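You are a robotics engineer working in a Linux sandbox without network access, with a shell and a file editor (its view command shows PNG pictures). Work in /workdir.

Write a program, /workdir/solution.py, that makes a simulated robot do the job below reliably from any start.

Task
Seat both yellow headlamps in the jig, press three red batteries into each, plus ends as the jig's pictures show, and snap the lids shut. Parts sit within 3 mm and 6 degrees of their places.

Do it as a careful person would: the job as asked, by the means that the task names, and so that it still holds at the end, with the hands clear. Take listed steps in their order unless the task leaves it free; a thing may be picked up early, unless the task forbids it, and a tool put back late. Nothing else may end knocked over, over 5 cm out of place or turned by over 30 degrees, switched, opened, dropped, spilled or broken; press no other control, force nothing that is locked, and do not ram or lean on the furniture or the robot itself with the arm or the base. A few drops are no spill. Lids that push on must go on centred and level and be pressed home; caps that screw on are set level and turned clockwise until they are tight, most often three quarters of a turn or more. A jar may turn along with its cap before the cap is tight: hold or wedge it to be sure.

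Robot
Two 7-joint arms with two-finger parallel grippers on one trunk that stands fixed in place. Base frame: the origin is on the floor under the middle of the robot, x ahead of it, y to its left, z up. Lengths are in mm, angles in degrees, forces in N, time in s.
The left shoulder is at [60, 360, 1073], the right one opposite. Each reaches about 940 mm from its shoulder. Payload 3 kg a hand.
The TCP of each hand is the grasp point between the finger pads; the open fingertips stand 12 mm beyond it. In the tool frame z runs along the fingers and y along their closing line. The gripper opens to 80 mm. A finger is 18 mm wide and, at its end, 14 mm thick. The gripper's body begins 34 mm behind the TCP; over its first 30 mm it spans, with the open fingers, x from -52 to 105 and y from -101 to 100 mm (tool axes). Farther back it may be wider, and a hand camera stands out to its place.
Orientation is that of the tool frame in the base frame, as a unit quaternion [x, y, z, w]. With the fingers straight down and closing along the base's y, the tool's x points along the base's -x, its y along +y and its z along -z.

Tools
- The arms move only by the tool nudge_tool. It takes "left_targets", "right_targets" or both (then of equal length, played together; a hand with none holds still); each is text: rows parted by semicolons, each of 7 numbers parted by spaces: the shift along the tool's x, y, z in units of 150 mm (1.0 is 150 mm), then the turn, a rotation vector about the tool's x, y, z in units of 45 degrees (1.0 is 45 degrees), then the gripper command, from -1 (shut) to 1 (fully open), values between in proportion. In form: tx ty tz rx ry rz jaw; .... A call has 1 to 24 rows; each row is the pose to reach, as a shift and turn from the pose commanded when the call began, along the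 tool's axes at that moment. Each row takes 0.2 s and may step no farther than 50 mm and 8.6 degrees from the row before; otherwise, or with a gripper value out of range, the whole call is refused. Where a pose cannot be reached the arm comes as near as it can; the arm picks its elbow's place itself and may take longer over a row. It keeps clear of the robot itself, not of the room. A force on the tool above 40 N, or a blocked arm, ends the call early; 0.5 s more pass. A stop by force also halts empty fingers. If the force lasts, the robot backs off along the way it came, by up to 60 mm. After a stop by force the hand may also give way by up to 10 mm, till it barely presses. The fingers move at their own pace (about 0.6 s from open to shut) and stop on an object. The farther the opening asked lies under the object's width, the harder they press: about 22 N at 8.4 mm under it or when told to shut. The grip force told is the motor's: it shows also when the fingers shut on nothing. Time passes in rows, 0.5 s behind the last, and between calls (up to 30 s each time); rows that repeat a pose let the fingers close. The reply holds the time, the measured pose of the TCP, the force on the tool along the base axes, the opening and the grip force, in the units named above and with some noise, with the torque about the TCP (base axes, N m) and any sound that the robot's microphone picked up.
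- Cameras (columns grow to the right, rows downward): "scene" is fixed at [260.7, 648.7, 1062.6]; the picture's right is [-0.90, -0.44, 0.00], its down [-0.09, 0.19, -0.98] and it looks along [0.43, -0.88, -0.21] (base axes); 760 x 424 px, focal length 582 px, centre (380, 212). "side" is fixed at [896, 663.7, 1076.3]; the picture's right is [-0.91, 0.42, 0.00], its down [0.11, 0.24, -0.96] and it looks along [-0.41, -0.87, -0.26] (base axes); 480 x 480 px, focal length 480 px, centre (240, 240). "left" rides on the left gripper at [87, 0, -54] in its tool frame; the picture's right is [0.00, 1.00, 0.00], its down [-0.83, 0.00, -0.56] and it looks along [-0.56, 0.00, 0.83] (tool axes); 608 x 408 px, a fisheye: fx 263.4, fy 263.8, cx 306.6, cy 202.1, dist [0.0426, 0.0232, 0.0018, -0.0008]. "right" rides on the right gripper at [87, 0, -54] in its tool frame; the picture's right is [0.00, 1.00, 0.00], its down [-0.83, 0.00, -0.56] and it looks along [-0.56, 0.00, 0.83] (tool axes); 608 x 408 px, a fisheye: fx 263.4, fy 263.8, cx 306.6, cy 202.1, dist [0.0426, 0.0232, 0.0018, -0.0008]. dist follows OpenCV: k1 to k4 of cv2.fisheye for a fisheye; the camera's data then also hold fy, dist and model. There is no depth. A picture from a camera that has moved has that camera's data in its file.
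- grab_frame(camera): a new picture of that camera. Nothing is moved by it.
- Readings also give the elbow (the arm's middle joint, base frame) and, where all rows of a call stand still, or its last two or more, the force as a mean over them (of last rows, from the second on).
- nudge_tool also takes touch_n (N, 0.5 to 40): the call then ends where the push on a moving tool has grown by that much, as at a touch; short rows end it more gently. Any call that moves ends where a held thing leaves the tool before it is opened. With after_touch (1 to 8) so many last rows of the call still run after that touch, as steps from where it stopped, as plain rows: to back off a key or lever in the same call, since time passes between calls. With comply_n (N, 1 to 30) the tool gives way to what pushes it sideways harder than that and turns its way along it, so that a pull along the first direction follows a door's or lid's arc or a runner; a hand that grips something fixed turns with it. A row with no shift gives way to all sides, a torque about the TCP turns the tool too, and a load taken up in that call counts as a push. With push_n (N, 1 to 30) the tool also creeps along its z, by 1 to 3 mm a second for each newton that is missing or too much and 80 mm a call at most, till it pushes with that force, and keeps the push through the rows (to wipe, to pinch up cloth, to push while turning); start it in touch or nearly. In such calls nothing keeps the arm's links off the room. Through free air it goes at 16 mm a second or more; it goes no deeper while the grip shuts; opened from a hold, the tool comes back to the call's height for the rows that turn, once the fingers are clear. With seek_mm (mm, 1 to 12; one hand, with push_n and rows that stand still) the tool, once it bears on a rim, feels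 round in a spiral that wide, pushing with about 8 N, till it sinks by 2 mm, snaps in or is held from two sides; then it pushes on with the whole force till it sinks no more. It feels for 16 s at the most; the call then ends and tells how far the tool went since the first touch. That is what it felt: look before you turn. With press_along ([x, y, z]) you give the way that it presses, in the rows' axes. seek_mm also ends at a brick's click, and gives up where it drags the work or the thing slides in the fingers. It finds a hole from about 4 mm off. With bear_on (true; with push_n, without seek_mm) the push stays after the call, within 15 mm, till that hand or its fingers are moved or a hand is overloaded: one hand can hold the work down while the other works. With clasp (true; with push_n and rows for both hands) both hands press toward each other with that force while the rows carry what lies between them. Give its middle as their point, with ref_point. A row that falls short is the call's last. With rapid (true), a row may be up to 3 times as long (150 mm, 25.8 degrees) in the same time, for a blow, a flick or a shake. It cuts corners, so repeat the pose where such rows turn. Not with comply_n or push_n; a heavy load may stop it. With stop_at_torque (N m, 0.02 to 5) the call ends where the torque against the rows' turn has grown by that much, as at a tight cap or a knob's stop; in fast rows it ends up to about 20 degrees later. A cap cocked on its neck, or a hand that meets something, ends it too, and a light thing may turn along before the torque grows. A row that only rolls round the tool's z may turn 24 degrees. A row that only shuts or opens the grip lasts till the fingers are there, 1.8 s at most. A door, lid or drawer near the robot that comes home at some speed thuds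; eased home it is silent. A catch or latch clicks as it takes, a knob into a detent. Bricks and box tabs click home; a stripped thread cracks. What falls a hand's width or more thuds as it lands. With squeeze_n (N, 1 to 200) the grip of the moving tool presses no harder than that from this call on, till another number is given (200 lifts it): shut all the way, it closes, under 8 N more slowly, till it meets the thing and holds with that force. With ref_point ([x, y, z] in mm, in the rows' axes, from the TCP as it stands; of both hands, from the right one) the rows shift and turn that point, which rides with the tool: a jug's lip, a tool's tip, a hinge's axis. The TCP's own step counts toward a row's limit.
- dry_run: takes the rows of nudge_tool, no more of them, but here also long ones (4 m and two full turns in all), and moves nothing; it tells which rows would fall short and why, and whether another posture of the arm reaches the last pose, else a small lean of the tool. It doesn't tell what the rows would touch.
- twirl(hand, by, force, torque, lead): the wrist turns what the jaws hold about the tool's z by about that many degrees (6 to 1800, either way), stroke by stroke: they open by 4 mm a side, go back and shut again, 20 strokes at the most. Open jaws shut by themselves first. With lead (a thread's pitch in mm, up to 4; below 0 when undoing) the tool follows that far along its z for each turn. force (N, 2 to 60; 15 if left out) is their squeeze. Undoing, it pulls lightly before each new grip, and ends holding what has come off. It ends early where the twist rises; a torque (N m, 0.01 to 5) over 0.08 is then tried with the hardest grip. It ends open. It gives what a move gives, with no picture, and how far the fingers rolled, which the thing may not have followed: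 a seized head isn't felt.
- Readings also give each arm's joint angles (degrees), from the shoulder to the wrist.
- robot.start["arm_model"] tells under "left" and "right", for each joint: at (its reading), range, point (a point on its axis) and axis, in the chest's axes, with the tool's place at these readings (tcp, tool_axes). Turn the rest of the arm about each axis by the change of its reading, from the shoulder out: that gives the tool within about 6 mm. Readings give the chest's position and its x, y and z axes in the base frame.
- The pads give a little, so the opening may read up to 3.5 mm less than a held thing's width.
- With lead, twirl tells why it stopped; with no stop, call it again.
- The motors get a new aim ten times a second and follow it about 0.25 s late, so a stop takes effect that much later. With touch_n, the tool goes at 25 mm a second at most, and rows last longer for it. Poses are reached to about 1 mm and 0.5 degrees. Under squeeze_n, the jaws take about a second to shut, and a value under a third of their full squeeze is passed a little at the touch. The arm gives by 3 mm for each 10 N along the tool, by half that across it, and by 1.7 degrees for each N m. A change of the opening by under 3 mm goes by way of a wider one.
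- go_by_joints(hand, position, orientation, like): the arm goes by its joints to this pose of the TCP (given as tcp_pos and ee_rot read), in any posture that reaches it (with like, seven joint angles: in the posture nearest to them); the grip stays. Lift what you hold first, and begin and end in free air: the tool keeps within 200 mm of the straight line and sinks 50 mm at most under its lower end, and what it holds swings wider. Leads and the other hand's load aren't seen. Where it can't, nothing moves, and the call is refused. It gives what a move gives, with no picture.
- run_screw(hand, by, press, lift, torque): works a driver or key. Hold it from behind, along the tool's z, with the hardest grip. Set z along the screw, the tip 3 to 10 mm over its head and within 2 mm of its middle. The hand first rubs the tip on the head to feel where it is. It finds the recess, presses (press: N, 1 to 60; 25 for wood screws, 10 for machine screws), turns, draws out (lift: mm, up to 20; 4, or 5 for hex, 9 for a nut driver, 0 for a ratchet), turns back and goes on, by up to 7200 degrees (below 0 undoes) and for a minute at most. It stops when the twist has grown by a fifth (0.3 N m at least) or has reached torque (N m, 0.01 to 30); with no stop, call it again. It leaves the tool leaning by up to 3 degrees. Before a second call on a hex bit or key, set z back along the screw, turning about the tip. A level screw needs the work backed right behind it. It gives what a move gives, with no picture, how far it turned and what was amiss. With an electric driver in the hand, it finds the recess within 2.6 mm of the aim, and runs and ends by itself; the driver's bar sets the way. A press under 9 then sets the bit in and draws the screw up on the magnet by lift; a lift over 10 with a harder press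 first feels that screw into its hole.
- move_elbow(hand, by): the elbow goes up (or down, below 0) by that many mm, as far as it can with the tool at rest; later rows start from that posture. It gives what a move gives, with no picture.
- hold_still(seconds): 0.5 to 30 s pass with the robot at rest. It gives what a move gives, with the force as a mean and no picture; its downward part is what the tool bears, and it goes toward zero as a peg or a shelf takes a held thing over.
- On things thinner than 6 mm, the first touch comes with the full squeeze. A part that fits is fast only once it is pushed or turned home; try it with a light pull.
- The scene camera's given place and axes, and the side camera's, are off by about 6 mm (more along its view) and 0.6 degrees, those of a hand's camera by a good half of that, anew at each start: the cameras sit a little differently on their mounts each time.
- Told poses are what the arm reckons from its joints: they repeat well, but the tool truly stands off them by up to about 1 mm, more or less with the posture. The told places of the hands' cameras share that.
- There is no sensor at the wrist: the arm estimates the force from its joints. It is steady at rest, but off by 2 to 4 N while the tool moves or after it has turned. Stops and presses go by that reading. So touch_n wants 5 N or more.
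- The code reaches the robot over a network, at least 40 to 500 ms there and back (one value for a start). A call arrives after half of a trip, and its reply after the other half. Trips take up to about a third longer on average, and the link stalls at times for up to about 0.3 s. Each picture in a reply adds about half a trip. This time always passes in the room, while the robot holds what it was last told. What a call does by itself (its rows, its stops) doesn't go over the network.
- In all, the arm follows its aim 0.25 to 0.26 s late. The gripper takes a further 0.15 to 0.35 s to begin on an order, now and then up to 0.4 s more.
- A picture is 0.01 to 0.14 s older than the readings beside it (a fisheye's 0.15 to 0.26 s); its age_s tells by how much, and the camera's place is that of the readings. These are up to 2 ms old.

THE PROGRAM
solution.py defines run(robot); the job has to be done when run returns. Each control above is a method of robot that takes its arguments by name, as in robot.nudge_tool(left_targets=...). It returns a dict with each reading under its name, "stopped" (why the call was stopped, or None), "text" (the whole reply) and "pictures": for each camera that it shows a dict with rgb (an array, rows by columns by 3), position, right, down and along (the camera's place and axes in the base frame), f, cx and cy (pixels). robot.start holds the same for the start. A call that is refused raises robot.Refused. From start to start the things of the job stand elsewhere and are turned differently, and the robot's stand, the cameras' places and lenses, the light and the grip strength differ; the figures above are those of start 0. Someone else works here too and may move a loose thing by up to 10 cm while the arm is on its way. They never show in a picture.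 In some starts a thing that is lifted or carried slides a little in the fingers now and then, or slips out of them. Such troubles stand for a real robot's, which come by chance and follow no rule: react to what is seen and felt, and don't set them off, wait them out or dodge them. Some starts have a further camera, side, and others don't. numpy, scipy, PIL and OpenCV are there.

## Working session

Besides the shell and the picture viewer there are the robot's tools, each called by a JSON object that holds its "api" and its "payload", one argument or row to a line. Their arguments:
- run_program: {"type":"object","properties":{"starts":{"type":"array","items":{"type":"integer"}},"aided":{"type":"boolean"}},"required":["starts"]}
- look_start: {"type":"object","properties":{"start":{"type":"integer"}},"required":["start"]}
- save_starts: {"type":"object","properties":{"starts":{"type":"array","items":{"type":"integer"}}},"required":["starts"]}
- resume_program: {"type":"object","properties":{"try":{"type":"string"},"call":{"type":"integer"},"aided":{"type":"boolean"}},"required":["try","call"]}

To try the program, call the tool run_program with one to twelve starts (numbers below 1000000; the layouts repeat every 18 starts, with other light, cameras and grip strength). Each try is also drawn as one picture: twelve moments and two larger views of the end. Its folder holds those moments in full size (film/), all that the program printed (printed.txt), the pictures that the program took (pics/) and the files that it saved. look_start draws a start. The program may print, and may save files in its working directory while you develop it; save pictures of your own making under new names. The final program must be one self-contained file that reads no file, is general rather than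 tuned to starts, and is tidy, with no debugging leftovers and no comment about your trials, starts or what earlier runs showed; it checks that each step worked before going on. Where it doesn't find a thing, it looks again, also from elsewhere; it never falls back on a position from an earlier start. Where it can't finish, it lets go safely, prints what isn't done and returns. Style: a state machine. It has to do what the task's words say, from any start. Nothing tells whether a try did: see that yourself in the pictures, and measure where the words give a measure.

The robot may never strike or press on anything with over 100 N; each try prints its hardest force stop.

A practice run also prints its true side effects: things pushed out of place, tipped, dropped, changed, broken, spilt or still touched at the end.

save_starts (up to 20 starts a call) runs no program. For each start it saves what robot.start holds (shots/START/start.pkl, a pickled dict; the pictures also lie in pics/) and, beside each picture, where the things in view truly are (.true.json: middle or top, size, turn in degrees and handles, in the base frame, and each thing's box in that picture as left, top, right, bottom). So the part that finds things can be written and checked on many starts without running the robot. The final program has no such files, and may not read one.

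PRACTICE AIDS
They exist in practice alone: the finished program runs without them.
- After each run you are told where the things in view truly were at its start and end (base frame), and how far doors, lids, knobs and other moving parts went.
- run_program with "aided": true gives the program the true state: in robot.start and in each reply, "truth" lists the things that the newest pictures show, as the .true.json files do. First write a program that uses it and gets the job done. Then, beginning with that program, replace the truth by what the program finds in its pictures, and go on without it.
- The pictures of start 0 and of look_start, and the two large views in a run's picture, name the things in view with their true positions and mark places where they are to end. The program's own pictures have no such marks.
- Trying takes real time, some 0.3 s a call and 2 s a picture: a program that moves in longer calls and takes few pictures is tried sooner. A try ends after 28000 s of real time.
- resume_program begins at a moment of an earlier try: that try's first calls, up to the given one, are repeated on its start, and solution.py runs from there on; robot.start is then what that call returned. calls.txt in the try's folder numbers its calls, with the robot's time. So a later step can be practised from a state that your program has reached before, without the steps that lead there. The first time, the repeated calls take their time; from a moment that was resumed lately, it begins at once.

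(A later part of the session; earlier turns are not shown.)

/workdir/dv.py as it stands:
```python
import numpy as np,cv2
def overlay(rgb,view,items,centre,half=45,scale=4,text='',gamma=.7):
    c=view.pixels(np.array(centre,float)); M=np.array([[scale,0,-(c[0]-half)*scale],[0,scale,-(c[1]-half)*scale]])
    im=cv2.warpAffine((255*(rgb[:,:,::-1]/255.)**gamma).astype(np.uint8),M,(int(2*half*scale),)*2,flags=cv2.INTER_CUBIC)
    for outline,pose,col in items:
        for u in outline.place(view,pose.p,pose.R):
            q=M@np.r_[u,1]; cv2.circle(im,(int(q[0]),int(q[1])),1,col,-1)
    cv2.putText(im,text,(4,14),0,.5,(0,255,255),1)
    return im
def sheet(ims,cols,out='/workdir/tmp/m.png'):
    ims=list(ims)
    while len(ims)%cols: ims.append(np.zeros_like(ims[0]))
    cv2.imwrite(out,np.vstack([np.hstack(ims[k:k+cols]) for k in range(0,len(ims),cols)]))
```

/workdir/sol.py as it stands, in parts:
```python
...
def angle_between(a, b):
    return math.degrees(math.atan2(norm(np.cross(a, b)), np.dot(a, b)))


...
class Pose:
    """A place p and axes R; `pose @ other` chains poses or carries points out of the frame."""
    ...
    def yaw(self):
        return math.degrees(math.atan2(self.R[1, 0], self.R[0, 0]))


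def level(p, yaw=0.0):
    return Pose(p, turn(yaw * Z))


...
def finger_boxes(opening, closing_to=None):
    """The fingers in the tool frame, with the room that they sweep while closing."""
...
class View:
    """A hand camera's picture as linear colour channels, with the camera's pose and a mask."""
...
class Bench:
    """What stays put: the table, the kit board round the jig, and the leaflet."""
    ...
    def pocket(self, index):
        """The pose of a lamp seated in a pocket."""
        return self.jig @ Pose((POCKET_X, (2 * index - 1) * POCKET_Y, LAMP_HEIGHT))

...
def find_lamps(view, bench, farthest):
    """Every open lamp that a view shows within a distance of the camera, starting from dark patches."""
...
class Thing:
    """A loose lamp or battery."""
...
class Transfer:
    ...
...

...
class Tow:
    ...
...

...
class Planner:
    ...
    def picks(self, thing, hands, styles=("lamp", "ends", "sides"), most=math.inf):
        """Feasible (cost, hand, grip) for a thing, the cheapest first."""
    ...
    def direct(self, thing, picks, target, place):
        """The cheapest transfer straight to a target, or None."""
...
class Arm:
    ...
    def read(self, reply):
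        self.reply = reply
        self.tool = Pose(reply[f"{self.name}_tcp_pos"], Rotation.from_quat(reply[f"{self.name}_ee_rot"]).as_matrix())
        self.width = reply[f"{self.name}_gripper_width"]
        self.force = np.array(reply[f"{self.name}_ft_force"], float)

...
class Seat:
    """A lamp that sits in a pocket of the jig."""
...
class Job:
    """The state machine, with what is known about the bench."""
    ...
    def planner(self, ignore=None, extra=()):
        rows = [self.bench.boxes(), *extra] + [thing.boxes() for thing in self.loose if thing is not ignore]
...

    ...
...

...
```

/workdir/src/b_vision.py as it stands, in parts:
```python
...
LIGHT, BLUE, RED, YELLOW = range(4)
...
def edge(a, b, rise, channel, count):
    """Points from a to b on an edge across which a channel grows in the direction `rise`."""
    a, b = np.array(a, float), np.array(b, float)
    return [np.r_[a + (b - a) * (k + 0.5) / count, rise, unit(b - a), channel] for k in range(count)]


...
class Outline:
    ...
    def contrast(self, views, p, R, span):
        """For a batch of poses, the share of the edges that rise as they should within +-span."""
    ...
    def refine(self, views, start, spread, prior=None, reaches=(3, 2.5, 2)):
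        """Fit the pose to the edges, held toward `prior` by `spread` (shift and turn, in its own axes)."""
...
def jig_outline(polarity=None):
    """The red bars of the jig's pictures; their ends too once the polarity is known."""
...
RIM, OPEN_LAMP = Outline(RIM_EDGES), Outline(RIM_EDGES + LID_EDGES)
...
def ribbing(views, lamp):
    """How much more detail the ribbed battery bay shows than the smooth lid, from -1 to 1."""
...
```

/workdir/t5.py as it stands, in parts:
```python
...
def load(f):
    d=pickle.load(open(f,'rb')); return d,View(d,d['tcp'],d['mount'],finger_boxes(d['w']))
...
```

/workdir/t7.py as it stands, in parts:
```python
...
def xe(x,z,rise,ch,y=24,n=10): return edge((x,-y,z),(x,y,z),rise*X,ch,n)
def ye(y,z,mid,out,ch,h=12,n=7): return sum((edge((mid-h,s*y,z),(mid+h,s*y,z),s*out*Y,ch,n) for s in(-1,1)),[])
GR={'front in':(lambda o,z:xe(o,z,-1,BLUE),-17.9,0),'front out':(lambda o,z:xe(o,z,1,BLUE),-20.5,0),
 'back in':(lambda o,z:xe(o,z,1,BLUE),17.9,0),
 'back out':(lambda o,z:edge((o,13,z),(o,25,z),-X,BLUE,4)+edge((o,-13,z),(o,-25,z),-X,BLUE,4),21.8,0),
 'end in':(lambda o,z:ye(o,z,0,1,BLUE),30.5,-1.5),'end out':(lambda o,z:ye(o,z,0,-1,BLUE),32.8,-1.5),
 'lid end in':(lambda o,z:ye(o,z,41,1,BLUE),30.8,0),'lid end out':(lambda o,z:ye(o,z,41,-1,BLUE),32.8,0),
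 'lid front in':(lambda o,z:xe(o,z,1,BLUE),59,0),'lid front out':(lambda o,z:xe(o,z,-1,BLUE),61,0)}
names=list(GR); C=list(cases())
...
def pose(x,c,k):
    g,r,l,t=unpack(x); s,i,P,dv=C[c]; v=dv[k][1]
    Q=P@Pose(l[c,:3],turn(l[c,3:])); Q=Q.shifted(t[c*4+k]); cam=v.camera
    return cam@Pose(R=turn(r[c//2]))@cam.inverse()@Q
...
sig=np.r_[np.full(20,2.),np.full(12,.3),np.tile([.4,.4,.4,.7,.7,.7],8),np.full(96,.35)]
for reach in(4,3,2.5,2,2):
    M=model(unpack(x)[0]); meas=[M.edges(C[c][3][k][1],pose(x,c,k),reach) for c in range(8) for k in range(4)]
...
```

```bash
        rows += [seat.boxes()[:2 if seat is ignore else None] for seat in self.seats.values()]
        return Planner({name: arm.reach for name, arm in self.arms.items()}, self.bench, np.vstack(rows))

    def travel(self, goal, jaw=None):
        corners = self.arm.reach.route(self.arm.tool, goal, self.arm.body(jaw), self.planner().roomy)
        if corners is None:
            raise Setback(f"the {self.arm.name} arm has no free way")
        self.arm.move(corners, jaw)

    def use(self, hand):
        """Make one arm the working one, after the other has drawn back."""
        for arm in self.arms.values():
            if arm.name != hand and norm(arm.tool.p - arm.reach.rest.p) > 20:
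                self.arm = arm
                self.travel(arm.reach.rest)
        self.arm = self.arms[hand]

    def handy(self, point):
        """The hand for work at a point: the one at work, unless the other is clearly nearer."""
        return min(self.arms, key=lambda hand: norm(point - self.arms[hand].reach.shoulder) - 60 * (self.arms[hand] is self.arm))

    def look_at(self, hand, point, distance, sight=-Z, near=None, jaw=80.0):
        """A view of a point, from a pose that is handy to `near` or to where the hand is."""
        self.use(hand)
        body, planner = self.arm.body(jaw), self.planner()
        for tool in itertools.islice(planner.lookouts(hand, near or self.arm.tool, point, distance, body, sight), 6):
            corners = self.arm.reach.route(self.arm.tool, tool, body, planner.roomy)
            if corners:
                self.arm.move(corners, jaw)
                return self.arm.view()
        raise Setback(f"the {hand} camera cannot be brought to its mark")

    def notice(self, view, kind, farthest):
        """Bring the loose things of a kind up to date with a view."""
        eye, planner = view.camera.p, self.planner()
        if kind == "lamp":
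            found = [pose for pose in find_lamps(view, self.bench, farthest)
                     if all(norm(pose.p - seat.pose.p) > 20 for seat in self.seats.values())]
        else:
            found = [pose for pose in find_batteries(view, self.bench, farthest) if not self.in_slot(pose)]
        known = [thing for thing in self.loose if thing.kind == kind]
        outdated = [thing for thing in known if norm(thing.middle() - eye) < min(0.85 * farthest, 1.3 * thing.seen_from)
                    and view.shows(thing.middle()) and planner.in_sight(eye, thing.middle() + 4 * Z)]
        self.loose = [thing for thing in self.loose if thing not in outdated]
        for pose in found:
            fresh = Thing(kind, pose, norm(pose.p - eye))
            twin = min(known, key=lambda thing: norm(thing.middle() - fresh.middle()), default=None)
            if twin and norm(twin.middle() - fresh.middle()) < (45 if kind == "lamp" else 18):
                known.remove(twin)
                if twin in outdated or fresh.seen_from < twin.seen_from:
                    twin.pose, twin.seen_from = fresh.pose, fresh.seen_from
                fresh = twin
            if fresh not in self.loose:
                self.loose.append(fresh)

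    def in_slot(self, pose):
        return any(norm(pose.p - self.target((pocket, slot)).p) < 12
                   for pocket, seat in self.seats.items() for slot in seat.filled | seat.laid)

    def target(self, place):
        """Where a lamp or battery belongs for a place, which is (pocket,) or (pocket, slot)."""
        if len(place) == 1:
            return self.bench.pocket(place[0])
        lamp = self.seats[place[0]].pose if place[0] in self.seats else self.bench.pocket(place[0])
        return slot_pose(lamp, place[1], self.polarity[place])

    def places(self, kind):
        """The places that still wait for a thing of this kind."""
        if kind == "lamp":
            return [(pocket,) for pocket in POCKETS if pocket not in self.seats]
        taken = {(pocket, slot) for pocket, seat in self.seats.items() for slot in seat.filled | seat.laid}
        return [place for place in itertools.product(POCKETS, SLOTS) if place not in taken]

    def missing(self, kind):
        return len(self.places(kind)) - sum(thing.kind == kind for thing in self.loose)

    def measure_seat(self, view, pocket):
        """A seated lamp has a little play, so it is measured anew before each step."""
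        pose, support = RIM.track(view, self.bench.pocket(pocket), np.r_[1.5, 1.5, 0.3, 0.3, 0.3, 1.5])
        if support < 0.35:
            raise Setback("the headlamp is not seen in its pocket")
        self.seats[pocket].pose = level(np.r_[pose.p[:2], self.bench.pocket(pocket).p[2]], pose.yaw())

    def measure_slot(self, view, place):
        """The battery in a slot as (shift, turn) from its seated pose, or None if there is none."""
        target = self.target(place)
        pose, support = BATTERY.track(view, target.shifted(1.5 * Z), np.r_[1.5, 0.5, 2.5, 0, 6, 1.5])
        offset = target.inverse() @ pose
        return (offset.p, turn_vector(offset.R)) if support > 0.5 else None

    # ------------------------------------------------------------------------ finding things

    def locate(self):
        """Calibrate the cameras, then find the jig, its pictures and the leaflet."""
        views = []
        for arm in self.arms.values():
            picture = arm.picture()
            if not arm.calibrate(picture):
                raise Setback(f"the {arm.name} camera does not make out its fingers")
            views.append(arm.view(picture))
        found = find_jig(views)
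        if not found:
            raise Setback("the jig is not seen")
        self.bench = Bench(found[0])
        self.bench.leaflet = find_leaflet(views, self.bench.table)
        close = [self.look_at(hand, self.bench.jig @ (-20, 0, 0), 190, self.bench.jig.R @ (0.3, side, -1))
                 for hand, side in (("left", -0.4), ("right", 0.4))]
        found = find_jig(close)
        if not found:
            raise Setback("the jig is not seen from close by")
        self.bench = Bench(found[0])
        self.bench.leaflet = find_leaflet(views + close, self.bench.table)
        if not self.bench.leaflet:
            raise Setback("the leaflet is not seen")
        self.polarity = found[1]
        for view in views + close:
            self.notice(view, "lamp", 560)
            self.notice(view, "battery", 520)
        return State.SEARCH if max(map(self.missing, ("lamp", "battery"))) > 0 else State.CHOOSE

    def search(self):
        """Look over the bench until everything that is still needed has been seen; each round looks differently."""
        self.searches += 1
        if self.searches > MOST_SEARCHES:
            return State.GIVE_UP
        sight = turn(137 * self.searches * Z) @ (0.4, 0, -1)
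        spots = [self.bench.table @ (x, y, 0) for x, y in ((-90, 0), (-90, -230), (60, -250), (-90, 250), (50, 220), (60, 0))]
        for spot in sorted(spots, key=lambda spot: norm(spot - self.arm.tool.p)):
            kinds = [kind for kind in ("lamp", "battery") if self.missing(kind) > 0]
            if not kinds:
                break
            view = self.look_at(self.handy(spot), spot, 260, sight)
            for kind in kinds:
                self.notice(view, kind, 450)
        return State.CHOOSE

    def choose(self):
        """Lamps first, then batteries, then lids; batteries that the open lids would hem in are moved early."""
        for self.pocket, seat in self.seats.items():
            if seat.laid:
                return State.PRESS_BATTERY
        if self.places("lamp"):
            due = [thing for thing in self.loose if thing.kind == "lamp" or self.under_lids(thing)]
        elif self.places("battery"):
            due = [thing for thing in self.loose if thing.kind == "battery"]
        else:
            for unchecked, state in ((lambda seat: not seat.inspected, State.INSPECT), (lambda seat: not seat.shut, State.SWING_LID)):
                for self.pocket, seat in self.seats.items():
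                    if unchecked(seat):
                        return state
            return State.FINISH
        if not due:
            return State.SEARCH
        self.thing = min(due, key=lambda thing: (thing.setbacks, thing.kind == "lamp", norm(thing.middle() - self.arm.tool.p)))
        return State.LOOK

    def under_lids(self, thing):
        x, y, _ = self.bench.jig.inverse() @ thing.pose.p
        return thing.setbacks < 3 and (x > 30 or thing.pose.p[2] > self.bench.jig.p[2]) and abs(y) < 150

    def plan(self, thing):
        """The next step for a thing: to its place if possible, else to a handier spot, else a tow."""
        planner = self.planner(ignore=thing)
        picks = planner.picks(thing, self.arms)
        if not picks or thing.setbacks % 2 and all(cost - grip.cost >= 8 for cost, _, grip in picks):
            tow = planner.tow(thing)
            if tow or not picks:
                return tow
        picks = sorted(((cost + 2 * (self.arms[hand] is not self.arm), hand, grip) for cost, hand, grip in picks), key=lambda pick: pick[0])
        places, best = self.places(thing.kind), None
        if thing.kind == "lamp" or not self.places("lamp"):
            transfers = [planner.direct(thing, picks, self.target(place), place) for place in places]
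            best = min(filter(None, transfers), key=lambda transfer: transfer.cost, default=None)
        if best is None:
            best = self.stage(thing, picks[:120])
        return best

    def stage(self, thing, picks):
        """A transfer to a free spot on the bench from which the thing can go on to a place."""
        keep_free = np.vstack([carried(self.bench.pocket(pocket), lamp_boxes()) for pocket in POCKETS])
        targets = [(self.target(place), place) for place in self.places(thing.kind)]
        return self.planner(ignore=thing).staged(thing, picks, targets, keep_free)

    def look(self):
        """See the chosen thing and its neighbours from above, and plan the step."""
        thing = self.thing
        picks = self.planner(ignore=thing).picks(thing, [self.handy(thing.pose.p)], most=1)
        hand, near = (picks[0][1], thing.pose @ picks[0][2].tool) if picks else (self.handy(thing.pose.p), None)
        self.last_view = self.look_at(hand, thing.middle(), 200 if thing.kind == "lamp" else 160, near=near)
        thing.seen_from = math.inf
        if self.places("lamp"):
            self.notice(self.last_view, "lamp", 330)
        self.notice(self.last_view, "battery", 300)
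        if thing not in self.loose or thing.seen_from == math.inf:
            print(f"A {thing.kind} is no longer where it was seen.")
            self.loose = [other for other in self.loose if other is not thing]
            return State.CHOOSE
        self.settle(thing, [self.last_view])
        self.step = self.plan(thing)
        if not self.step:
            raise Setback(f"no arm can get at the {thing.kind}")
        return State.AIM

    def settle(self, thing, views):
        """A thing that seems to lie flat is fitted again at the height of the surface under it."""
        pose = thing.pose
        height = self.bench.floor(pose.p) + thing.rest_height()
        if pose.p[2] < height + 2.5 and angle_between(pose.R[:, 2], Z) < 6:
            flat = level(np.r_[pose.p[:2], height], pose.yaw())
            thing.pose, _ = thing.outline().refine(views, flat, np.r_[5, 5, 0, 0, 0, 8], reaches=(5, 3, 2))

    def aim(self):
        """Hover over the thing, measure it from this second place too, and plan again."""
        thing, step = self.thing, self.step
        self.use(step.hand)
        self.travel(step.start().shifted(HOVER * step.up()), step.opening())
        views = [self.arm.view(), self.last_view]
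        pose, support = triangulate(thing.outline(), views, thing.pose)
        if support.min() < 0.4:
            raise Setback(f"the {thing.kind} is not where it was a moment ago")
        thing.pose = pose if thing.kind == "lamp" else Pose(pose.p, upright(pose.R[:, 0]))
        self.settle(thing, views)
        if not self.planner(ignore=thing).confirms(step):
            self.step = self.plan(thing)
            if not self.step:
                raise Setback(f"no arm can get at the {thing.kind}")
            self.use(self.step.hand)
        self.travel(self.step.start().shifted(HOVER / 2 * self.step.up()), self.step.opening())
        return State.TOW if isinstance(self.step, Tow) else State.GRASP

    # ------------------------------------------------------------------------ handling things

    def tow(self):
        """Draw the thing into the open under the shut fingertips."""
        arm, step = self.arm, self.step
        print(f"Drawing a {step.thing.kind} clear of its neighbours.")
        if not arm.feel(step.start().shifted(-7 * Z)) or arm.tool.p[2] > step.start().p[2] + 3:
            raise Setback(f"the fingertips did not come down on the {step.thing.kind}")
        pressed = arm.tool.shifted(-1.8 * Z)
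        arm.play([pressed] * 2)
        arm.play(arm.reach.line(pressed, pressed.shifted(step.stroke), 3.0), touch_n=14)
        arm.rise(HOVER)
        step.thing.pose = step.thing.pose.shifted(step.stroke * (0.7 if step.thing.kind == "lamp" else 1))
        step.thing.tows += 1
        return State.LOOK

    def grasp(self):
        arm, step = self.arm, self.step
        arm.feel(step.start())
        if norm(arm.tool.p - step.start().p) > 2.2:
            raise Setback(f"the fingers met something on their way to the {step.thing.kind}")
        arm.set_jaw(0, squeeze_n=200)
        if not arm.holds(step.grip.width):
            raise Setback(f"the jaws closed to {arm.width:.0f} mm on the {step.thing.kind}")
        self.loose.remove(step.thing)
        arm.load = [step.thing.boxes(step.grip.held.inverse())]
        arm.rise(HOVER, step.up())
        return State.CARRY

    def release_pose(self):
        step = self.step
        step.target = self.target(step.place) if step.place else step.target
        release = self.planner().release(step.hand, step.grip, step.target, len(step.place) == 2)
        if not release:
            raise Setback(f"the {step.thing.kind} cannot be put down as it is held")
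        return release[0]

    def carry(self):
        """Bring the load over its target, and measure both there."""
        arm, step = self.arm, self.step
        self.travel(self.release_pose().shifted(HOVER * Z))
        view = arm.view()
        spread = np.r_[2.5, 0.3, 2.5, 1, 6, 1] if step.thing.kind == "lamp" else np.r_[0.5, 2, 1.5, 0, 1.5, 1.5]
        if step.grip.style == "sides":
            spread = np.r_[4, 0.3, 1.5, 0, 6, 0.5]
        pose, support = step.thing.outline().track(view, arm.tool @ step.grip.held.inverse(), spread)
        if not arm.holds(step.grip.width):
            raise Setback(f"the {step.thing.kind} is no longer held")
        if support > 0.4:
            step.grip = replace(step.grip, held=pose.inverse() @ arm.tool)
            arm.load = [step.thing.boxes(step.grip.held.inverse())]
        view = view.without(step.thing.boxes(pose))
        if not step.place:
            self.notice(view, "battery", 220)
            return State.SET_DOWN
        if step.thing.kind == "battery":
            self.measure_seat(view, step.place[0])
            return State.LAY_BATTERY
        jig, support = jig_outline(self.polarity).track(view, self.bench.jig, np.r_[1.5, 1.5, 0, 0, 0, 0.2])
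        if support > 0.35:
            self.bench.jig = jig
        return State.SEAT_LAMP

    def lower(self, beyond, tolerance):
        """Lower the load till it touches, or to a little beyond its target, and let go there."""
        arm, step, tool = self.arm, self.step, self.release_pose()
        arm.move([tool.shifted(12 * Z)], step=12)
        arm.feel(tool.shifted(-beyond * Z), 6, 2)
        if not arm.holds(step.grip.width):
            raise Setback(f"the {step.thing.kind} is no longer held")
        if arm.tool.p[2] > tool.p[2] + tolerance:
            raise Setback(f"the {step.thing.kind} stops {arm.tool.p[2] - tool.p[2]:.0f} mm too high")
        arm.set_jaw(step.grip.width + 8)
        arm.load = []
        step.thing.pose, step.thing.seen_from = step.target, math.inf
        self.loose.append(step.thing)
        arm.rise(HOVER + 8)

    def set_down(self):
        self.lower(1.5, 4)
        print(f"A {self.step.thing.kind} is moved to a handier spot.")
        return State.CHOOSE

    def seat_lamp(self):
        lamp, (pocket,) = self.step.thing, self.step.place
        self.lower(4, 2.5)
        view = self.look_at(self.arm.name, lamp.middle(), 170)
        lamp.pose, support = OPEN_LAMP.track(view, self.bench.pocket(pocket), np.r_[2, 2, 2, 3, 3, 3])
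        offset = self.bench.pocket(pocket).inverse() @ lamp.pose
        if support < 0.4 or np.abs(offset.p).max() > 3 or norm(turn_vector(offset.R)) > 5:
            raise Setback("the headlamp does not sit in its pocket")
        self.loose.remove(lamp)
        self.seats[pocket] = Seat(lamp.pose)
        self.measure_seat(view, pocket)
        print("A headlamp is seated.")
        return State.CHOOSE

    def lay_battery(self):
        battery, (pocket, slot) = self.step.thing, self.step.place
        self.lower(0, 2.5)
        self.last_view = self.arm.view()
        self.measure_seat(self.last_view, pocket)
        if not self.measure_slot(self.last_view, self.step.place):
            raise Setback("the battery has not dropped into its slot")
        self.loose.remove(battery)
        self.seats[pocket].laid.add(slot)
        return State.CHOOSE

    def press(self, point, height, depth, force):
        """Press a point of the lamp at work with the shut fingertips; tells how far above it they stopped."""
        seat = self.seats[self.pocket]
        planner = self.planner(ignore=seat)
        options = {hand: planner.press(hand, arm.tool, seat.pose, point, height) for hand, arm in self.arms.items()}
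        hand = min(options, key=lambda hand: options[hand][0] + 4 * (self.arms[hand] is not self.arm))
        tool = options[hand][1]
        if tool is None:
            raise Setback("no arm can press there")
        self.use(hand)
        if self.arm.jaw > 0:
            self.travel(tool.shifted((height + 15) * Z), 0)
        self.arm.move([tool.shifted(height * Z)], step=12)
        self.arm.feel(tool.shifted(-depth * Z), force, 2)
        gap, clicked = self.arm.tool.p[2] - tool.p[2], "click" in self.arm.reply["text"]
        self.arm.rise(HOVER + 8)
        return gap, clicked

    def press_battery(self):
        """Press a battery down near its minus end, where it rides on the spring."""
        seat = self.seats[self.pocket]
        slot = min(seat.laid)
        place = self.pocket, slot
        point = np.array([(slot - 1) * SLOT_PITCH - 1.5, -8 * self.polarity[place], BATTERY_RADIUS - SLOT_DEPTH])
        gap, _ = self.press(point, 14, 7, 14)
        seat.laid.remove(slot)
        if gap > 1.8:
            raise Setback(f"the battery stands {gap:.0f} mm proud of its slot")
        seat.filled.add(slot)
        print("A battery is pressed in.")
        return State.CHOOSE

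    def inspect(self):
        """Before a lid hides them, see that three batteries lie flat in the lamp, each the right way round."""
        seat = self.seats[self.pocket]
        view = self.look_at(self.handy(seat.pose.p), seat.pose.p, 140, seat.pose.R @ (0.4, 0, -1))
        self.measure_seat(view, self.pocket)
        seat.filled, seat.laid = set(), set()
        for slot in SLOTS:
            found = self.measure_slot(view, (self.pocket, slot))
            if found:
                (seat.filled if found[0][2] < 2 and abs(found[1][1]) < 5 else seat.laid).add(slot)
        seat.inspected = len(seat.filled) == len(SLOTS)
        if not seat.inspected:
            raise Setback("not all batteries are seated")
        return State.CHOOSE

    def swing_lid(self):
        """Turn the lid over in strokes; the hand turns with it so that the lamp is not lifted."""
        seat = self.seats[self.pocket]
        planner = self.planner(ignore=seat)
        ways = [(hand, yaw) for hand in self.arms for yaw in (180, 0)]
        hand, yaw = max(ways, key=lambda way: len(planner.lid_stroke(*way, seat.pose, seat.lid, LID_PRESS_ANGLE))
                        + 1.5 * (way[0] == self.handy(seat.pose.p)))
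        self.use(hand)
        arm, beside = self.arm, False
        while seat.lid > LID_PRESS_ANGLE + 6:
            arc = planner.lid_stroke(hand, yaw, seat.pose, seat.lid, LID_PRESS_ANGLE)
            if len(arc) < 3:
                raise Setback("no arm can turn the lid")
            if beside:
                arm.move(arc[:1])
            else:
                self.travel(arc[0].shifted((HOVER + 10) * Z), LID_OPENING)
                if arm.feel(arc[0]):
                    raise Setback("the fingers met something on their way to the lid")
            arm.set_jaw(0, squeeze_n=12)
            if not arm.holds(LAMP_LENGTH):
                raise Setback(f"the jaws closed to {arm.width:.0f} mm on the lid")
            if arm.play(arc[1:] + arc[-1:]):
                raise Setback("the lid does not turn freely")
            seat.lid, beside = seat.lid - 4 * (len(arc) - 1), True
            arm.set_jaw(LID_OPENING, squeeze_n=200)
        if beside:
            arm.rise(HOVER + 8)
        self.measure_lid()
        if seat.lid > LID_PRESS_ANGLE + 15:
            raise Setback(f"the lid still stands {seat.lid:.0f} degrees open")
        return State.SNAP_LID

    def measure_lid(self):
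        seat = self.seats[self.pocket]
        hand = self.handy(seat.pose.p)
        view = self.look_at(hand, seat.pose @ (10, 0, 10), 170, seat.pose.R @ (0, 1 - 2 * self.pocket, -1))
        seat.lid = lid_angle(view, seat.pose)

    def snap_lid(self):
        """Press the lid down on its catch: it has to click or come fully home, and stay down."""
        seat = self.seats[self.pocket]
        gap, clicked = self.press(np.array([-12, 0, LID_HEIGHT]), 30, 7, 16)
        self.measure_lid()
        seat.shut = seat.lid < 7 and (clicked or gap < 1)
        if not seat.shut:
            raise Setback("the lid has not snapped shut")
        print("A lid is snapped shut.")
        return State.CHOOSE

    # ------------------------------------------------------------------------ setbacks and the end

    def recover(self):
        return State.GIVE_UP

    def give_up(self):
        return None

    def finish(self):
        for self.arm in self.arms.values():
            self.travel(self.arm.reach.rest, 80)
        return None


def run(robot):
    Job(robot).run()
E
python - <<'E'
s=open('/workdir/src/a_geometry.py').read()
s=s.replace("from dataclasses import dataclass, field","from dataclasses import dataclass, field, replace")
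open('/workdir/src/a_geometry.py','w').write(s)
s=open('/workdir/src/b_vision.py').read()
s=s.replace('''    def patch(self, frame''','''    def shows(self, point):
        around = point + np.array([[8 * X, -8 * X, 8 * Y, -8 * Y]])
        return self.sample(self.pixels(around))[1].all()

    def patch(self, frame''')
s=s.replace('''def lid_angle(view''','''def triangulate(outline, views, pose):
    """Fit a thing to two views; it was found in the last one, whose line of sight leaves its height in doubt."""
    sight = unit(pose.p - views[-1].camera.p)
    starts = [pose.shifted(depth * sight) @ Pose(R=turn(tilt * Y)) for depth in np.arange(-14, 14.1, 2) for tilt in range(-24, 25, 6)]
    pose, _ = outline.search(views, starts, np.r_[1, 1, 1.5, 2, 3, 2], (2, 2, 1.5, 1.2, 1.2))
    return outline.refine(views, pose, np.r_[4, 4, 4, 6 * (not outline.round_thing), 6, 6])


def lid_angle(view''')
open('/workdir/src/b_vision.py','w').write(s)
s=open('/workdir/src/c_planning.py').read()
s=s.replace('''        self.shoulder, self.roll_range = np.array(shoulder, float), roll_range
''','''        self.shoulder, self.roll_range = np.array(shoulder, float), roll_range
        self.rest = Pose(self.shoulder + (390, math.copysign(60, shoulder[1]), -53), DOWN)
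''')
s=s.replace('''    setbacks: int = 0
''','''    setbacks: int = 0
    tows: int = 0
''')
s=s.replace('''`place` is (pocket,) or (pocket, slot), or None for a spot on the bench.''','''`place` is (pocket,), (pocket, slot), or () for a spot on the bench.''')
s=s.replace('''    cost: float


@dataclass
class Tow:
    """A stroke that draws a thing out of a tight corner."""
    hand: str
    thing: Thing
    tool: Pose
    stroke: np.ndarray
''','''    cost: float

    def start(self):
        return self.thing.pose @ self.grip.tool

    def up(self):
        return self.thing.pose.R[:, 2]

    def opening(self):
        return self.grip.opening

    def body(self):
        return hand_boxes(self.grip.opening, self.grip.width)


@dataclass
class Tow:
    """A stroke that draws a thing out of a tight corner; `tool` is in the thing's frame."""
    hand: str
    thing: Thing
    tool: Pose
    stroke: np.ndarray

    def start(self):
        return self.thing.pose @ self.tool

    def up(self):
        return Z

    def opening(self):
        return 0.0

    def body(self):
        return hand_boxes(0)
''')
s=s.replace('''    def picks(self, thing''','''    def confirms(self, step):
        return self.squeeze(step.hand, step.start(), step.up(), step.body()) is not None

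    def picks(self, thing''')
s=s.replace("place is not None and thing.kind == \"battery\")","len(place) == 2)")
a=s.index("    def staged("); b=s.index("    def tow(self")
s=s[:a]+'''    def staged(self, thing, picks, targets, keep_free):
        """A transfer to a spot from which some arm can take the thing on to one of the targets, or None."""
        best = None
        for rank, spot in enumerate(itertools.islice(self.spots(thing, keep_free), 150)):
            transfer, there = self.direct(thing, picks, spot, ()), Thing(thing.kind, spot)
            again = self.picks(there, self.reaches, ("lamp", "ends"), 12) if transfer else []
            onward = [step.cost for step in (self.direct(there, again, *target) for target in targets) if step]
            if onward:
                transfer.cost += min(onward) + rank / 4
                best = transfer if best is None or transfer.cost < best.cost else best
            if best and best.cost < picks[0][0] + 5 + rank / 2:
                break
        return best

'''+s[b:]
s=s.replace('''        for tool, stroke, shift in tows(thing.kind):
            tool, stroke, shift = thing.pose @ tool, flat.R @ stroke, flat.R @ shift''','''        for local, stroke, shift in tows(thing.kind):
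            tool, stroke, shift = thing.pose @ local, flat.R @ stroke, flat.R @ shift''')
s=s.replace("return Tow(hand, thing, tool, stroke)","return Tow(hand, thing, local, stroke)")
open('/workdir/src/c_planning.py','w').write(s)
E
cat > hook.py <<'E'


# ---- dev hook
import sys; sys.path.insert(0,'/workdir')
import devhook
devhook.install(globals())
E
cat > devhook.py <<'E'
import pickle,time,numpy as np
np.set_printoptions(precision=1,suppress=True,linewidth=200)
def install(G):
    Arm,Job,State,Outline=G['Arm'],G['Job'],G['State'],G['Outline']; norm=G['norm']; tv=G['turn_vector']
    log=open('log.txt','w'); ctx=dict(n=0,state='',job=None,truth=[],calls=0)
    def say(*a): print(*a,file=log,flush=True)
    def picture(self):
        r=self.robot.grab_frame(camera=self.name); ctx['n']+=1; ctx['calls']+=1; ctx['truth']=r.get('truth') or []
        d=dict(r['pictures'][self.name]); d.update(tcp=self.tool.p,R=self.tool.R,w=self.width,truth=ctx['truth'],mount=self.mount_error,hand=self.name,state=ctx['state'])
        j=ctx['job']
        if j and j.bench: d.update(jig=(j.bench.jig.p,j.bench.jig.R),leaf=j.bench.leaflet and (j.bench.leaflet.p,j.bench.leaflet.R),seats={k:(s.pose.p,s.pose.R,s.lid) for k,s in j.seats.items()})
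        pickle.dump(d,open('v%03d.pkl'%ctx['n'],'wb')); say('     pic v%03d'%ctx['n'])
        return r['pictures'][self.name]
    Arm.picture=picture
    oread=Arm.read
    def read(self,reply):
        oread(self,reply)
        if ctx['job']:
            ctx['calls']+=1
            ex=[l for l in reply['text'].split('\n') if l.startswith('heard') or 'reach' in l]
            lean,yaw,_=self.reach.split(self.tool)
            say('     #%d t=%.0f %s'%(ctx['calls'],reply['t'],self.name[0]),self.tool.p,'yaw %.0f lean %.0f'%(yaw,norm(lean)),'f',self.force,'w',self.width,(reply['stopped'] or '')[:90],ex or '')
    Arm.read=read
    otrack=Outline.track
    def track(self,view,expected,spread):
        pose,sup=otrack(self,view,expected,spread); D=expected.inverse()@pose
        name=[k for k in('RIM','OPEN_LAMP','BATTERY') if G[k] is self] or ['JIG']
        say('     track',name[0],pose.p,'d',D.p,tv(D.R),'sup %.2f'%sup,tr({'RIM':'winter headlamp','OPEN_LAMP':'winter headlamp','BATTERY':'lithium battery','JIG':'lamp jig'}[name[0]],pose.p)); return pose,sup
    Outline.track=track
    def tr(name,p):
        c=[t for t in ctx['truth'] if t['name']==name]
        if not c: return ''
        t=min(c,key=lambda t:norm(np.array(t['centre'])-p)); return 'TRUE %s y%s t%s'%(t['centre'],t.get('yaw'),t.get('tilt'))
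    otri=G['triangulate']
    def tri(o,v,p):
        q,s=otri(o,v,p); say('     tri',p.p,'->',q.p,'yaw %.0f tilt %.0f'%(q.yaw(),G['angle_between'](q.R[:,2],G['Z'])),s.round(2)*100,tr('lithium battery' if o.round_thing else 'winter headlamp',q.p)); return q,s
    G['triangulate']=tri
    olid=G['lid_angle']
    def lid(v,l):
        a=olid(v,l); say('     lid',a,[(t['centre'],t['now']) for t in ctx['truth'] if t['name']=='winter headlamp lid']); return a
    G['lid_angle']=lid
    oplan=Job.plan
    def plan(self,th):
        t0=time.process_time(); s=oplan(self,th)
        if s is None: say('     plan NONE')
        elif isinstance(s,G['Tow']): say('     plan tow',s.hand,s.stroke,'%.1fs'%(time.process_time()-t0))
        else: say('     plan',s.hand,s.grip.style,'open %.0f'%s.grip.opening,s.place or s.target.p,'cost %.1f'%s.cost,'%.1fs'%(time.process_time()-t0))
        return s
    Job.plan=plan
    def wrap(name):
        f=getattr(Job,name)
        def g(self):
            ctx['job']=self; ctx['state']=name
            if name=='choose': say('choose; loose',[(t.kind[0],*t.pose.p.round().astype(int).tolist(),t.setbacks) for t in self.loose])
            else: say(name, self.thing.pose.p if name=='look' else '')
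            try: return f(self)
            except Exception as e:
                say('  !!',repr(e)); raise
        setattr(Job,name,g)
    for s in State: wrap(s.value)
E
python build.py hook.py && python -c "import sol"
```

```text
(no output)
```

{"api": "run_program", "payload": {
  "starts": [0],
  "aided": true
}}

```text
start 0: the program ran to its end; ended at 58 s after 25 calls; force stops 0; side effects: none; picture: runs/012_start0/film.png
truly, at the start (base frame, mm): winter headlamp middle [568.0, 119.0, 750.0], turned 82.0 degrees; lithium battery middle [723.0, -392.0, 745.0], turned -98.0 degrees; lithium battery middle [568.0, -316.0, 745.0], turned 91.0 degrees; lithium battery middle [814.0, -192.0, 756.0], turned 16.0 degrees; winter headlamp middle [783.0, 120.0, 761.0], turned -159.0 degrees; lithium battery middle [581.0, -92.0, 745.0], turned 155.0 degrees; lithium battery middle [871.0, -311.0, 745.0], turned 83.0 degrees; lithium battery middle [650.0, -260.0, 756.0], turned -170.0 degrees; winter headlamp lid middle [608.0, 113.0, 757.0], turned to 180.0 degrees (shut 0.0, open 180.0); winter headlamp lid middle [768.0, 158.0, 768.0], turned to 180.0 degrees (shut 0.0, open 180.0); battery contact spring middle [576.0, 95.0, 757.0], slid to -0.0 (shut 0.0, open 3.0); headlamp button middle [546.0, 122.0, 749.0], slid to -0.0 (shut 0.0, open 2.0); lamp jig middle [718.0, -80.0, 762.0], turned -90.0 degrees; lamp kit board middle [725.0, -100.0, 751.0], turned -90.0 degrees
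truly, at the end (base frame, mm): winter headlamp middle [568.0, 119.0, 750.0], turned 82.0 degrees; lithium battery middle [723.0, -392.0, 745.0], turned -98.0 degrees; lithium battery middle [568.0, -316.0, 745.0], turned 91.0 degrees; lithium battery middle [723.0, 50.0, 756.0], turned 0.0 degrees; winter headlamp middle [783.0, 120.0, 761.0], turned -159.0 degrees; lithium battery middle [581.0, -92.0, 745.0], turned 155.0 degrees; lithium battery middle [871.0, -311.0, 745.0], turned 83.0 degrees; lithium battery middle [650.0, -260.0, 756.0], turned -170.0 degrees; battery contact spring middle [761.0, 112.0, 768.0], slid to -0.0 (shut 0.0, open 3.0); battery contact spring middle [809.0, 117.0, 768.0], slid to -0.0 (shut 0.0, open 3.0); battery contact spring middle [800.0, 139.0, 768.0], slid to -0.0 (shut 0.0, open 3.0); winter headlamp lid middle [768.0, 158.0, 768.0], turned to 180.0 degrees (shut 0.0, open 180.0); lamp jig middle [718.0, -80.0, 762.0], turned -90.0 degrees; headlamp leaflet middle [952.0, -63.0, 873.0], turned -91.0 degrees; lamp kit board middle [725.0, -100.0, 751.0], turned -90.0 degrees; winter headlamp lid middle [608.0, 113.0, 757.0], turned to 180.0 degrees (shut 0.0, open 180.0)
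truly, parts that move: winter headlamp lid turns from 0 (shut) to 180 (open) degrees: 180 at the start, 180 to 180 on the way, 180 at the end; winter headlamp lid turns from 0 (shut) to 180 (open) degrees: 180 at the start, 180 to 180 on the way, 180 at the end; battery contact spring slides from 0 (shut) to 3 (open) mm: -0 at the start, -0 to -0 on the way, -0 at the end; headlamp button slides from 0 (shut) to 2 (open) mm: -0 at the start, -0 to -0 on the way, -0 at the end; winter headlamp lid turns from 0 (shut) to 180 (open) degrees: 180 at the start, 180 to 180 on the way, 180 at the end
A battery is moved to a handier spot.
Setback in LOOK: no arm can get at the lamp
Not done: no headlamp is seated in the right pocket; no headlamp is seated in the left pocket
```

```bash
cd /workdir && cat runs/012_start0/log.txt | cut -c1-230
```

```text
locate 
     pic v001
     pic v002
     #3 t=3 r [ 449.9 -419.8 1019.9] yaw 0 lean 0 f [ 1.9  0.7 -0.4] w 80.0  
     #4 t=6 l [710.8 -88.  888.7] yaw -30 lean 0 f [ 0.  -0.1  0.6] w 80.0  
     pic v003
     #6 t=11 l [ 452.   421.1 1018.1] yaw -0 lean 0 f [ 0.4 -0.8 -0.9] w 80.0  
     #7 t=14 r [ 685.4 -101.8  865.7] yaw 60 lean 0 f [ 1.4 -0.6 -1.4] w 80.0  
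     pic v004
choose; loose [('l', 785, 122, 770, 0), ('b', 650, -261, 756, 0), ('b', 869, -310, 745, 0), ('b', 567, -314, 745, 0), ('b', 722, -389, 745, 0), ('l', 567, 123, 758, 0), ('b', 815, -192, 756, 0), ('b', 581, -92, 745, 0)]
look [ 814.9 -192.1  755.6]
     #9 t=25 r [ 840.8 -184.3  851.3] yaw 17 lean 0 f [ 1.4 -0.1  0.6] w 80.0  
     pic v005
     plan right sides open 24 [722.5  50.  756.6] cost 3.2 1.6s
aim 
     #11 t=32 r [ 813.3 -192.4  796.7] yaw 16 lean 0 f [1.2 1.2 1.1] w 24.7  
     pic v006
     tri [ 813.7 -192.3  756.6] -> [ 813.8 -192.1  756.2] yaw 16 tilt 6 [100. 100.] TRUE [814.0, -192.0, 756.0] y16.0 t0
     #13 t=34 r [ 813.8 -192.1  781.5] yaw 16 lean 0 f [-0.1  0.1  0.2] w 24.7  
grasp 
     #14 t=36 r [ 813.6 -192.2  764.6] yaw 16 lean 0 f [ 0.5 -1.1  1.2] w 24.7  
     #15 t=38 r [ 813.6 -192.2  764.6] yaw 16 lean 0 f [ 0.7 -1.   0.8] w 8.9  
     #16 t=39 r [ 813.4 -192.2  796.7] yaw 16 lean 0 f [ 0.8 -0.2 -0.5] w 8.9  
carry 
     #17 t=42 r [720.9  49.9 795.6] yaw 1 lean 0 f [1.7 0.5 0.1] w 8.9  
     pic v007
     track BATTERY [721.   49.9 787.3] d [ 0.1 -0.  -0. ] [-0.   0.7  0. ] sup 0.60 TRUE [721.0, 49.0, 787.0] y1.0 t2
set_down 
     #19 t=44 r [723.   49.8 777.1] yaw -0 lean 1 f [ 0.4  0.3 -1.2] w 8.9  
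     #20 t=46 r [722.4  50.1 764.7] yaw 0 lean 1 f [1.4 0.2 2.7] w 8.9  
     #21 t=47 r [722.3  50.1 763.5] yaw 0 lean 1 f [1.1 0.3 0.3] w 18.8  
     #22 t=49 r [722.1  50.2 803.4] yaw 0 lean 1 f [1.5 0.1 1.2] w 18.8  
choose; loose [('l', 785, 122, 770, 0), ('b', 650, -261, 756, 0), ('b', 567, -314, 745, 0), ('b', 722, -389, 745, 0), ('l', 567, 123, 758, 0), ('b', 581, -92, 745, 0), ('b', 873, -313, 745, 0), ('b', 723, 50, 757, 0)]
look [785.  122.5 770. ]
     #23 t=53 r [ 449.2 -420.1 1018.5] yaw 0 lean 0 f [1.5 1.2 2.2] w 18.8  
     #24 t=57 l [783.3  45.3 915.3] yaw -99 lean 0 f [-2.4 -1.4  1.1] w 80.0  
     pic v008
     plan NONE
  !! Setback('no arm can get at the lamp')
recover 
give_up 
```

```bash
cd /workdir && python - <<'E'
s=open('devhook.py').read()
s=s.replace("        t0=time.process_time(); s=oplan(self,th)\n","""        pickle.dump(dict(jig=(self.bench.jig.p,self.bench.jig.R),leaf=(self.bench.leaflet.p,self.bench.leaflet.R),pol=self.polarity,hand=self.arm.name,k=self.loose.index(th),
            loose=[(t.kind,t.pose.p,t.pose.R,t.setbacks) for t in self.loose],seats={k:(s.pose.p,s.pose.R,s.lid,s.filled) for k,s in self.seats.items()}),open('plan%03d.pkl'%ctx['n'],'wb'))
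        t0=time.process_time(); s=oplan(self,th)
""")
open('devhook.py','w').write(s)
E
cat > off.py <<'E'
import sol
from sol import *
import pickle,time,sys,types
np.set_printoptions(precision=1,suppress=True,linewidth=190)
START=pickle.load(open('/workdir/shots/0/start.pkl','rb'))
def newjob():
    j=Job(types.SimpleNamespace(start=START,Refused=KeyError)); j.arm=j.arms['right']; return j
def fromplan(f):
    d=pickle.load(open(f,'rb')); j=newjob(); j.bench=Bench(Pose(*d['jig'])); j.bench.leaflet=Pose(*d['leaf']); j.polarity=d['pol']; j.arm=j.arms[d['hand']]
    j.loose=[Thing(k,Pose(p,R),setbacks=n) for k,p,R,n in d['loose']]; j.seats={k:Seat(Pose(p,R),l,filled=f) for k,(p,R,l,f) in d['seats'].items()}
    return j,j.loose[d['k']]
def loadv(f):
    d=pickle.load(open(f,'rb')); v=View(d,d['tcp'],d['mount'],finger_boxes(d['w'])); b=None
    if 'jig' in d:
        b=Bench(Pose(*d['jig'])); b.leaflet=d['leaf'] and Pose(*d['leaf'])
    return d,v,b
def desc(s):
    if s is None: return 'NONE'
    if isinstance(s,Tow): return 'tow %s %s'%(s.hand,s.stroke)
    return '%s-%s o%d l%.0f %s c%.1f'%(s.hand[0],s.grip.style,s.grip.opening,angle_between(-Z,s.start().R[:,2]),s.place or s.target.p,s.cost)
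E
python - <<'E'
from off import *
d,v,b=loadv('runs/012_start0/v008.pkl'); print(b.jig.p,b.leaflet.p,b.leaflet.yaw())
for P in find_lamps(v,b,330): print(P.p,P.yaw(),angle_between(P.R[:,2],Z))
j=newjob(); j.bench=b; th=Thing('lamp',level((783,120,772.5),-249)); j.loose=[th,Thing('battery',level((722.5,50,756.6),0))]
for n in (2,1):
    j.loose=j.loose[:n]; pl=j.planner(ignore=th); pk=pl.picks(th,j.arms); print(len(pk),[(round(c,1),h) for c,h,g in pk[:5]])
    print([desc(pl.direct(th,pk,b.pocket(k),(k,))) for k in(0,1)])
E
```

```text
[718.  -80.  767.4] [860.  -61.4 740.4] -1.2717443286145043
[566.4 118.8 758.6] -7.839040592145676 1.3991472228448052
[780.5 117.9 765.7] 109.82180687319479 25.098709778401112
36 [(0.0, 'left'), (1.2, 'left'), (1.7, 'left'), (2.0, 'left'), (2.2, 'left')]
['NONE', 'l-lamp o80 l0 (1,) c0.0']
36 [(0.0, 'left'), (1.2, 'left'), (1.7, 'left'), (2.0, 'left'), (2.2, 'left')]
['NONE', 'l-lamp o80 l0 (1,) c0.0']
```

```bash
cd /workdir && python - <<'E'
from off import *
from dv import *
d,v,b=loadv('runs/012_start0/v008.pkl')
P=find_lamps(v,b,330)[1]; T=level((783,120,772),-249)
Q,sup=OPEN_LAMP.refine([v],T,np.r_[8,8,8,10,10,10],reaches=(4,3,2.5,2,2)); print(Q.p,Q.yaw(),angle_between(Q.R[:,2],Z),sup,ribbing([v],Q))
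print(OPEN_LAMP.refine([v],P,np.r_[8,8,8,10,10,10])[1],ribbing([v],P))
print([OPEN_LAMP.contrast([v],p.p[None],p.R[None],1.2) for p in (P,Q)])
sheet([overlay(d['rgb'],v,[(OPEN_LAMP,p,(0,255,0))],T@(20,0,0),half=75,scale=3) for p in(P,Q)],2)
E
```

```text
[781.8 119.6 774.3] 110.95797672491577 9.453341471475458 [0.4] 0.918928854481963
[0.5] 0.897299057385595
[array([0.4], dtype=float32), array([0.3], dtype=float32)]
```

View /workdir/tmp/m.png

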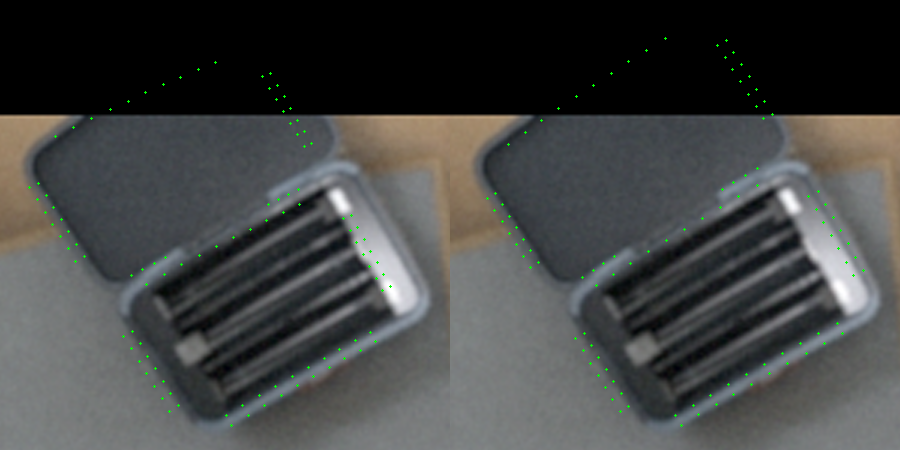

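```bash
cd /workdir && python - <<'E'
from off import *
from dv import *
d,v,b=loadv('runs/012_start0/v008.pkl'); print(d['mount'],d['tcp'],d['age_s'] if 'age_s' in d else d.keys())
T=level((783,120,772),-249); T2=level((568,119,761),-8)
print([(t['name'],t['centre']) for t in d['truth'] if 'lamp' in t['name']])
sheet([overlay(d['rgb'],v,[(OPEN_LAMP,T,(0,255,0)),(OPEN_LAMP,T2,(0,255,0)),(jig_outline(),b.jig,(0,255,0))],c,half=75,scale=3) for c in(T.p,T2.p,b.jig@(-32,50,0))],3)
E
```

```text
[-0.  -4.   3.9] [783.3  45.3 915.3] 0.168
[('winter headlamp', [568.0, 119.0, 750.0]), ('winter headlamp', [783.0, 120.0, 761.0]), ('headlamp button', [791.0, 100.0, 760.0]), ('winter headlamp lid', [768.0, 158.0, 768.0]), ('lamp jig', [718.0, -80.0, 762.0]), ('headlamp leaflet', [952.0, -63.0, 873.0]), ('lamp kit board', [725.0, -100.0, 751.0])]
```

View /workdir/tmp/m.png

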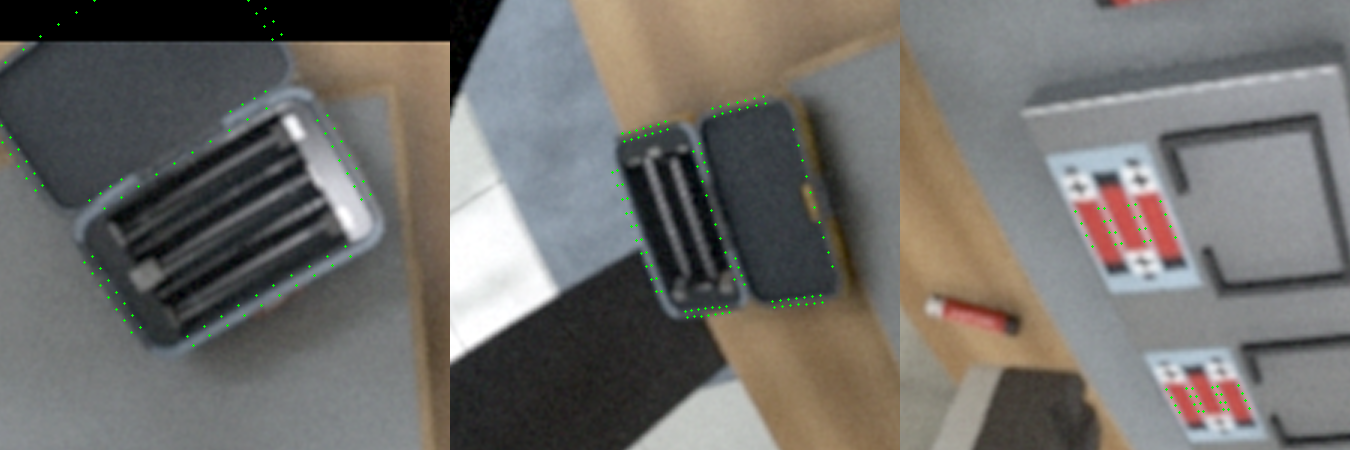

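```bash
cd /workdir && python - <<'E'
s=open('t7.py').read()
s=s.replace("'end out':(lambda o,z:ye(o,z,0,-1,BLUE),32.8,-1.5)","'end out':(lambda o,z:ye(o,z,0,1,YELLOW),32.8,0)").replace("ye(o,z,41,-1,BLUE)","ye(o,z,41,1,YELLOW)").replace("'front out':(lambda o,z:xe(o,z,1,BLUE)","'front out':(lambda o,z:xe(o,z,-1,YELLOW)")
s=s.replace("'lid front out':(lambda o,z:xe(o,z,-1,BLUE),61,0)","'deck':(lambda o,z:sum((edge((a,s*o,z),(b,s*o,z),s*Y,LIGHT,2) for s in(-1,1) for a,b in((-8.5,-3.5),(3.5,8.5))),[]),23.3,-1)")
s=s.replace("for reach in(4,3,2.5,2,2)","for reach in(3,2,2)").replace("30.5,-1.5","30.2,0")
s=s[:s.index("pickle.dump")]
open('t7b.py','w').write(s)
E
python t7b.py | head -10
```

```text
front in       -18.45 z -0.30  found 0.94  good 0.93  mad 0.15
front out      -21.02 z -0.40  found 0.69  good 0.68  mad 0.23
back in        17.92 z -0.54  found 0.89  good 0.82  mad 0.35
back out       21.49 z 0.23  found 0.94  good 0.92  mad 0.25
end in         30.20 z 0.05  found 0.88  good 0.75  mad 0.30
end out        32.50 z -0.29  found 0.74  good 0.73  mad 0.20
lid end in     30.66 z -0.03  found 0.96  good 0.95  mad 0.16
lid end out    32.49 z 0.03  found 0.80  good 0.79  mad 0.20
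lid front in   59.42 z -0.25  found 0.97  good 0.93  mad 0.20
deck           23.30 z -1.61  found 0.94  good 0.91  mad 0.20
```

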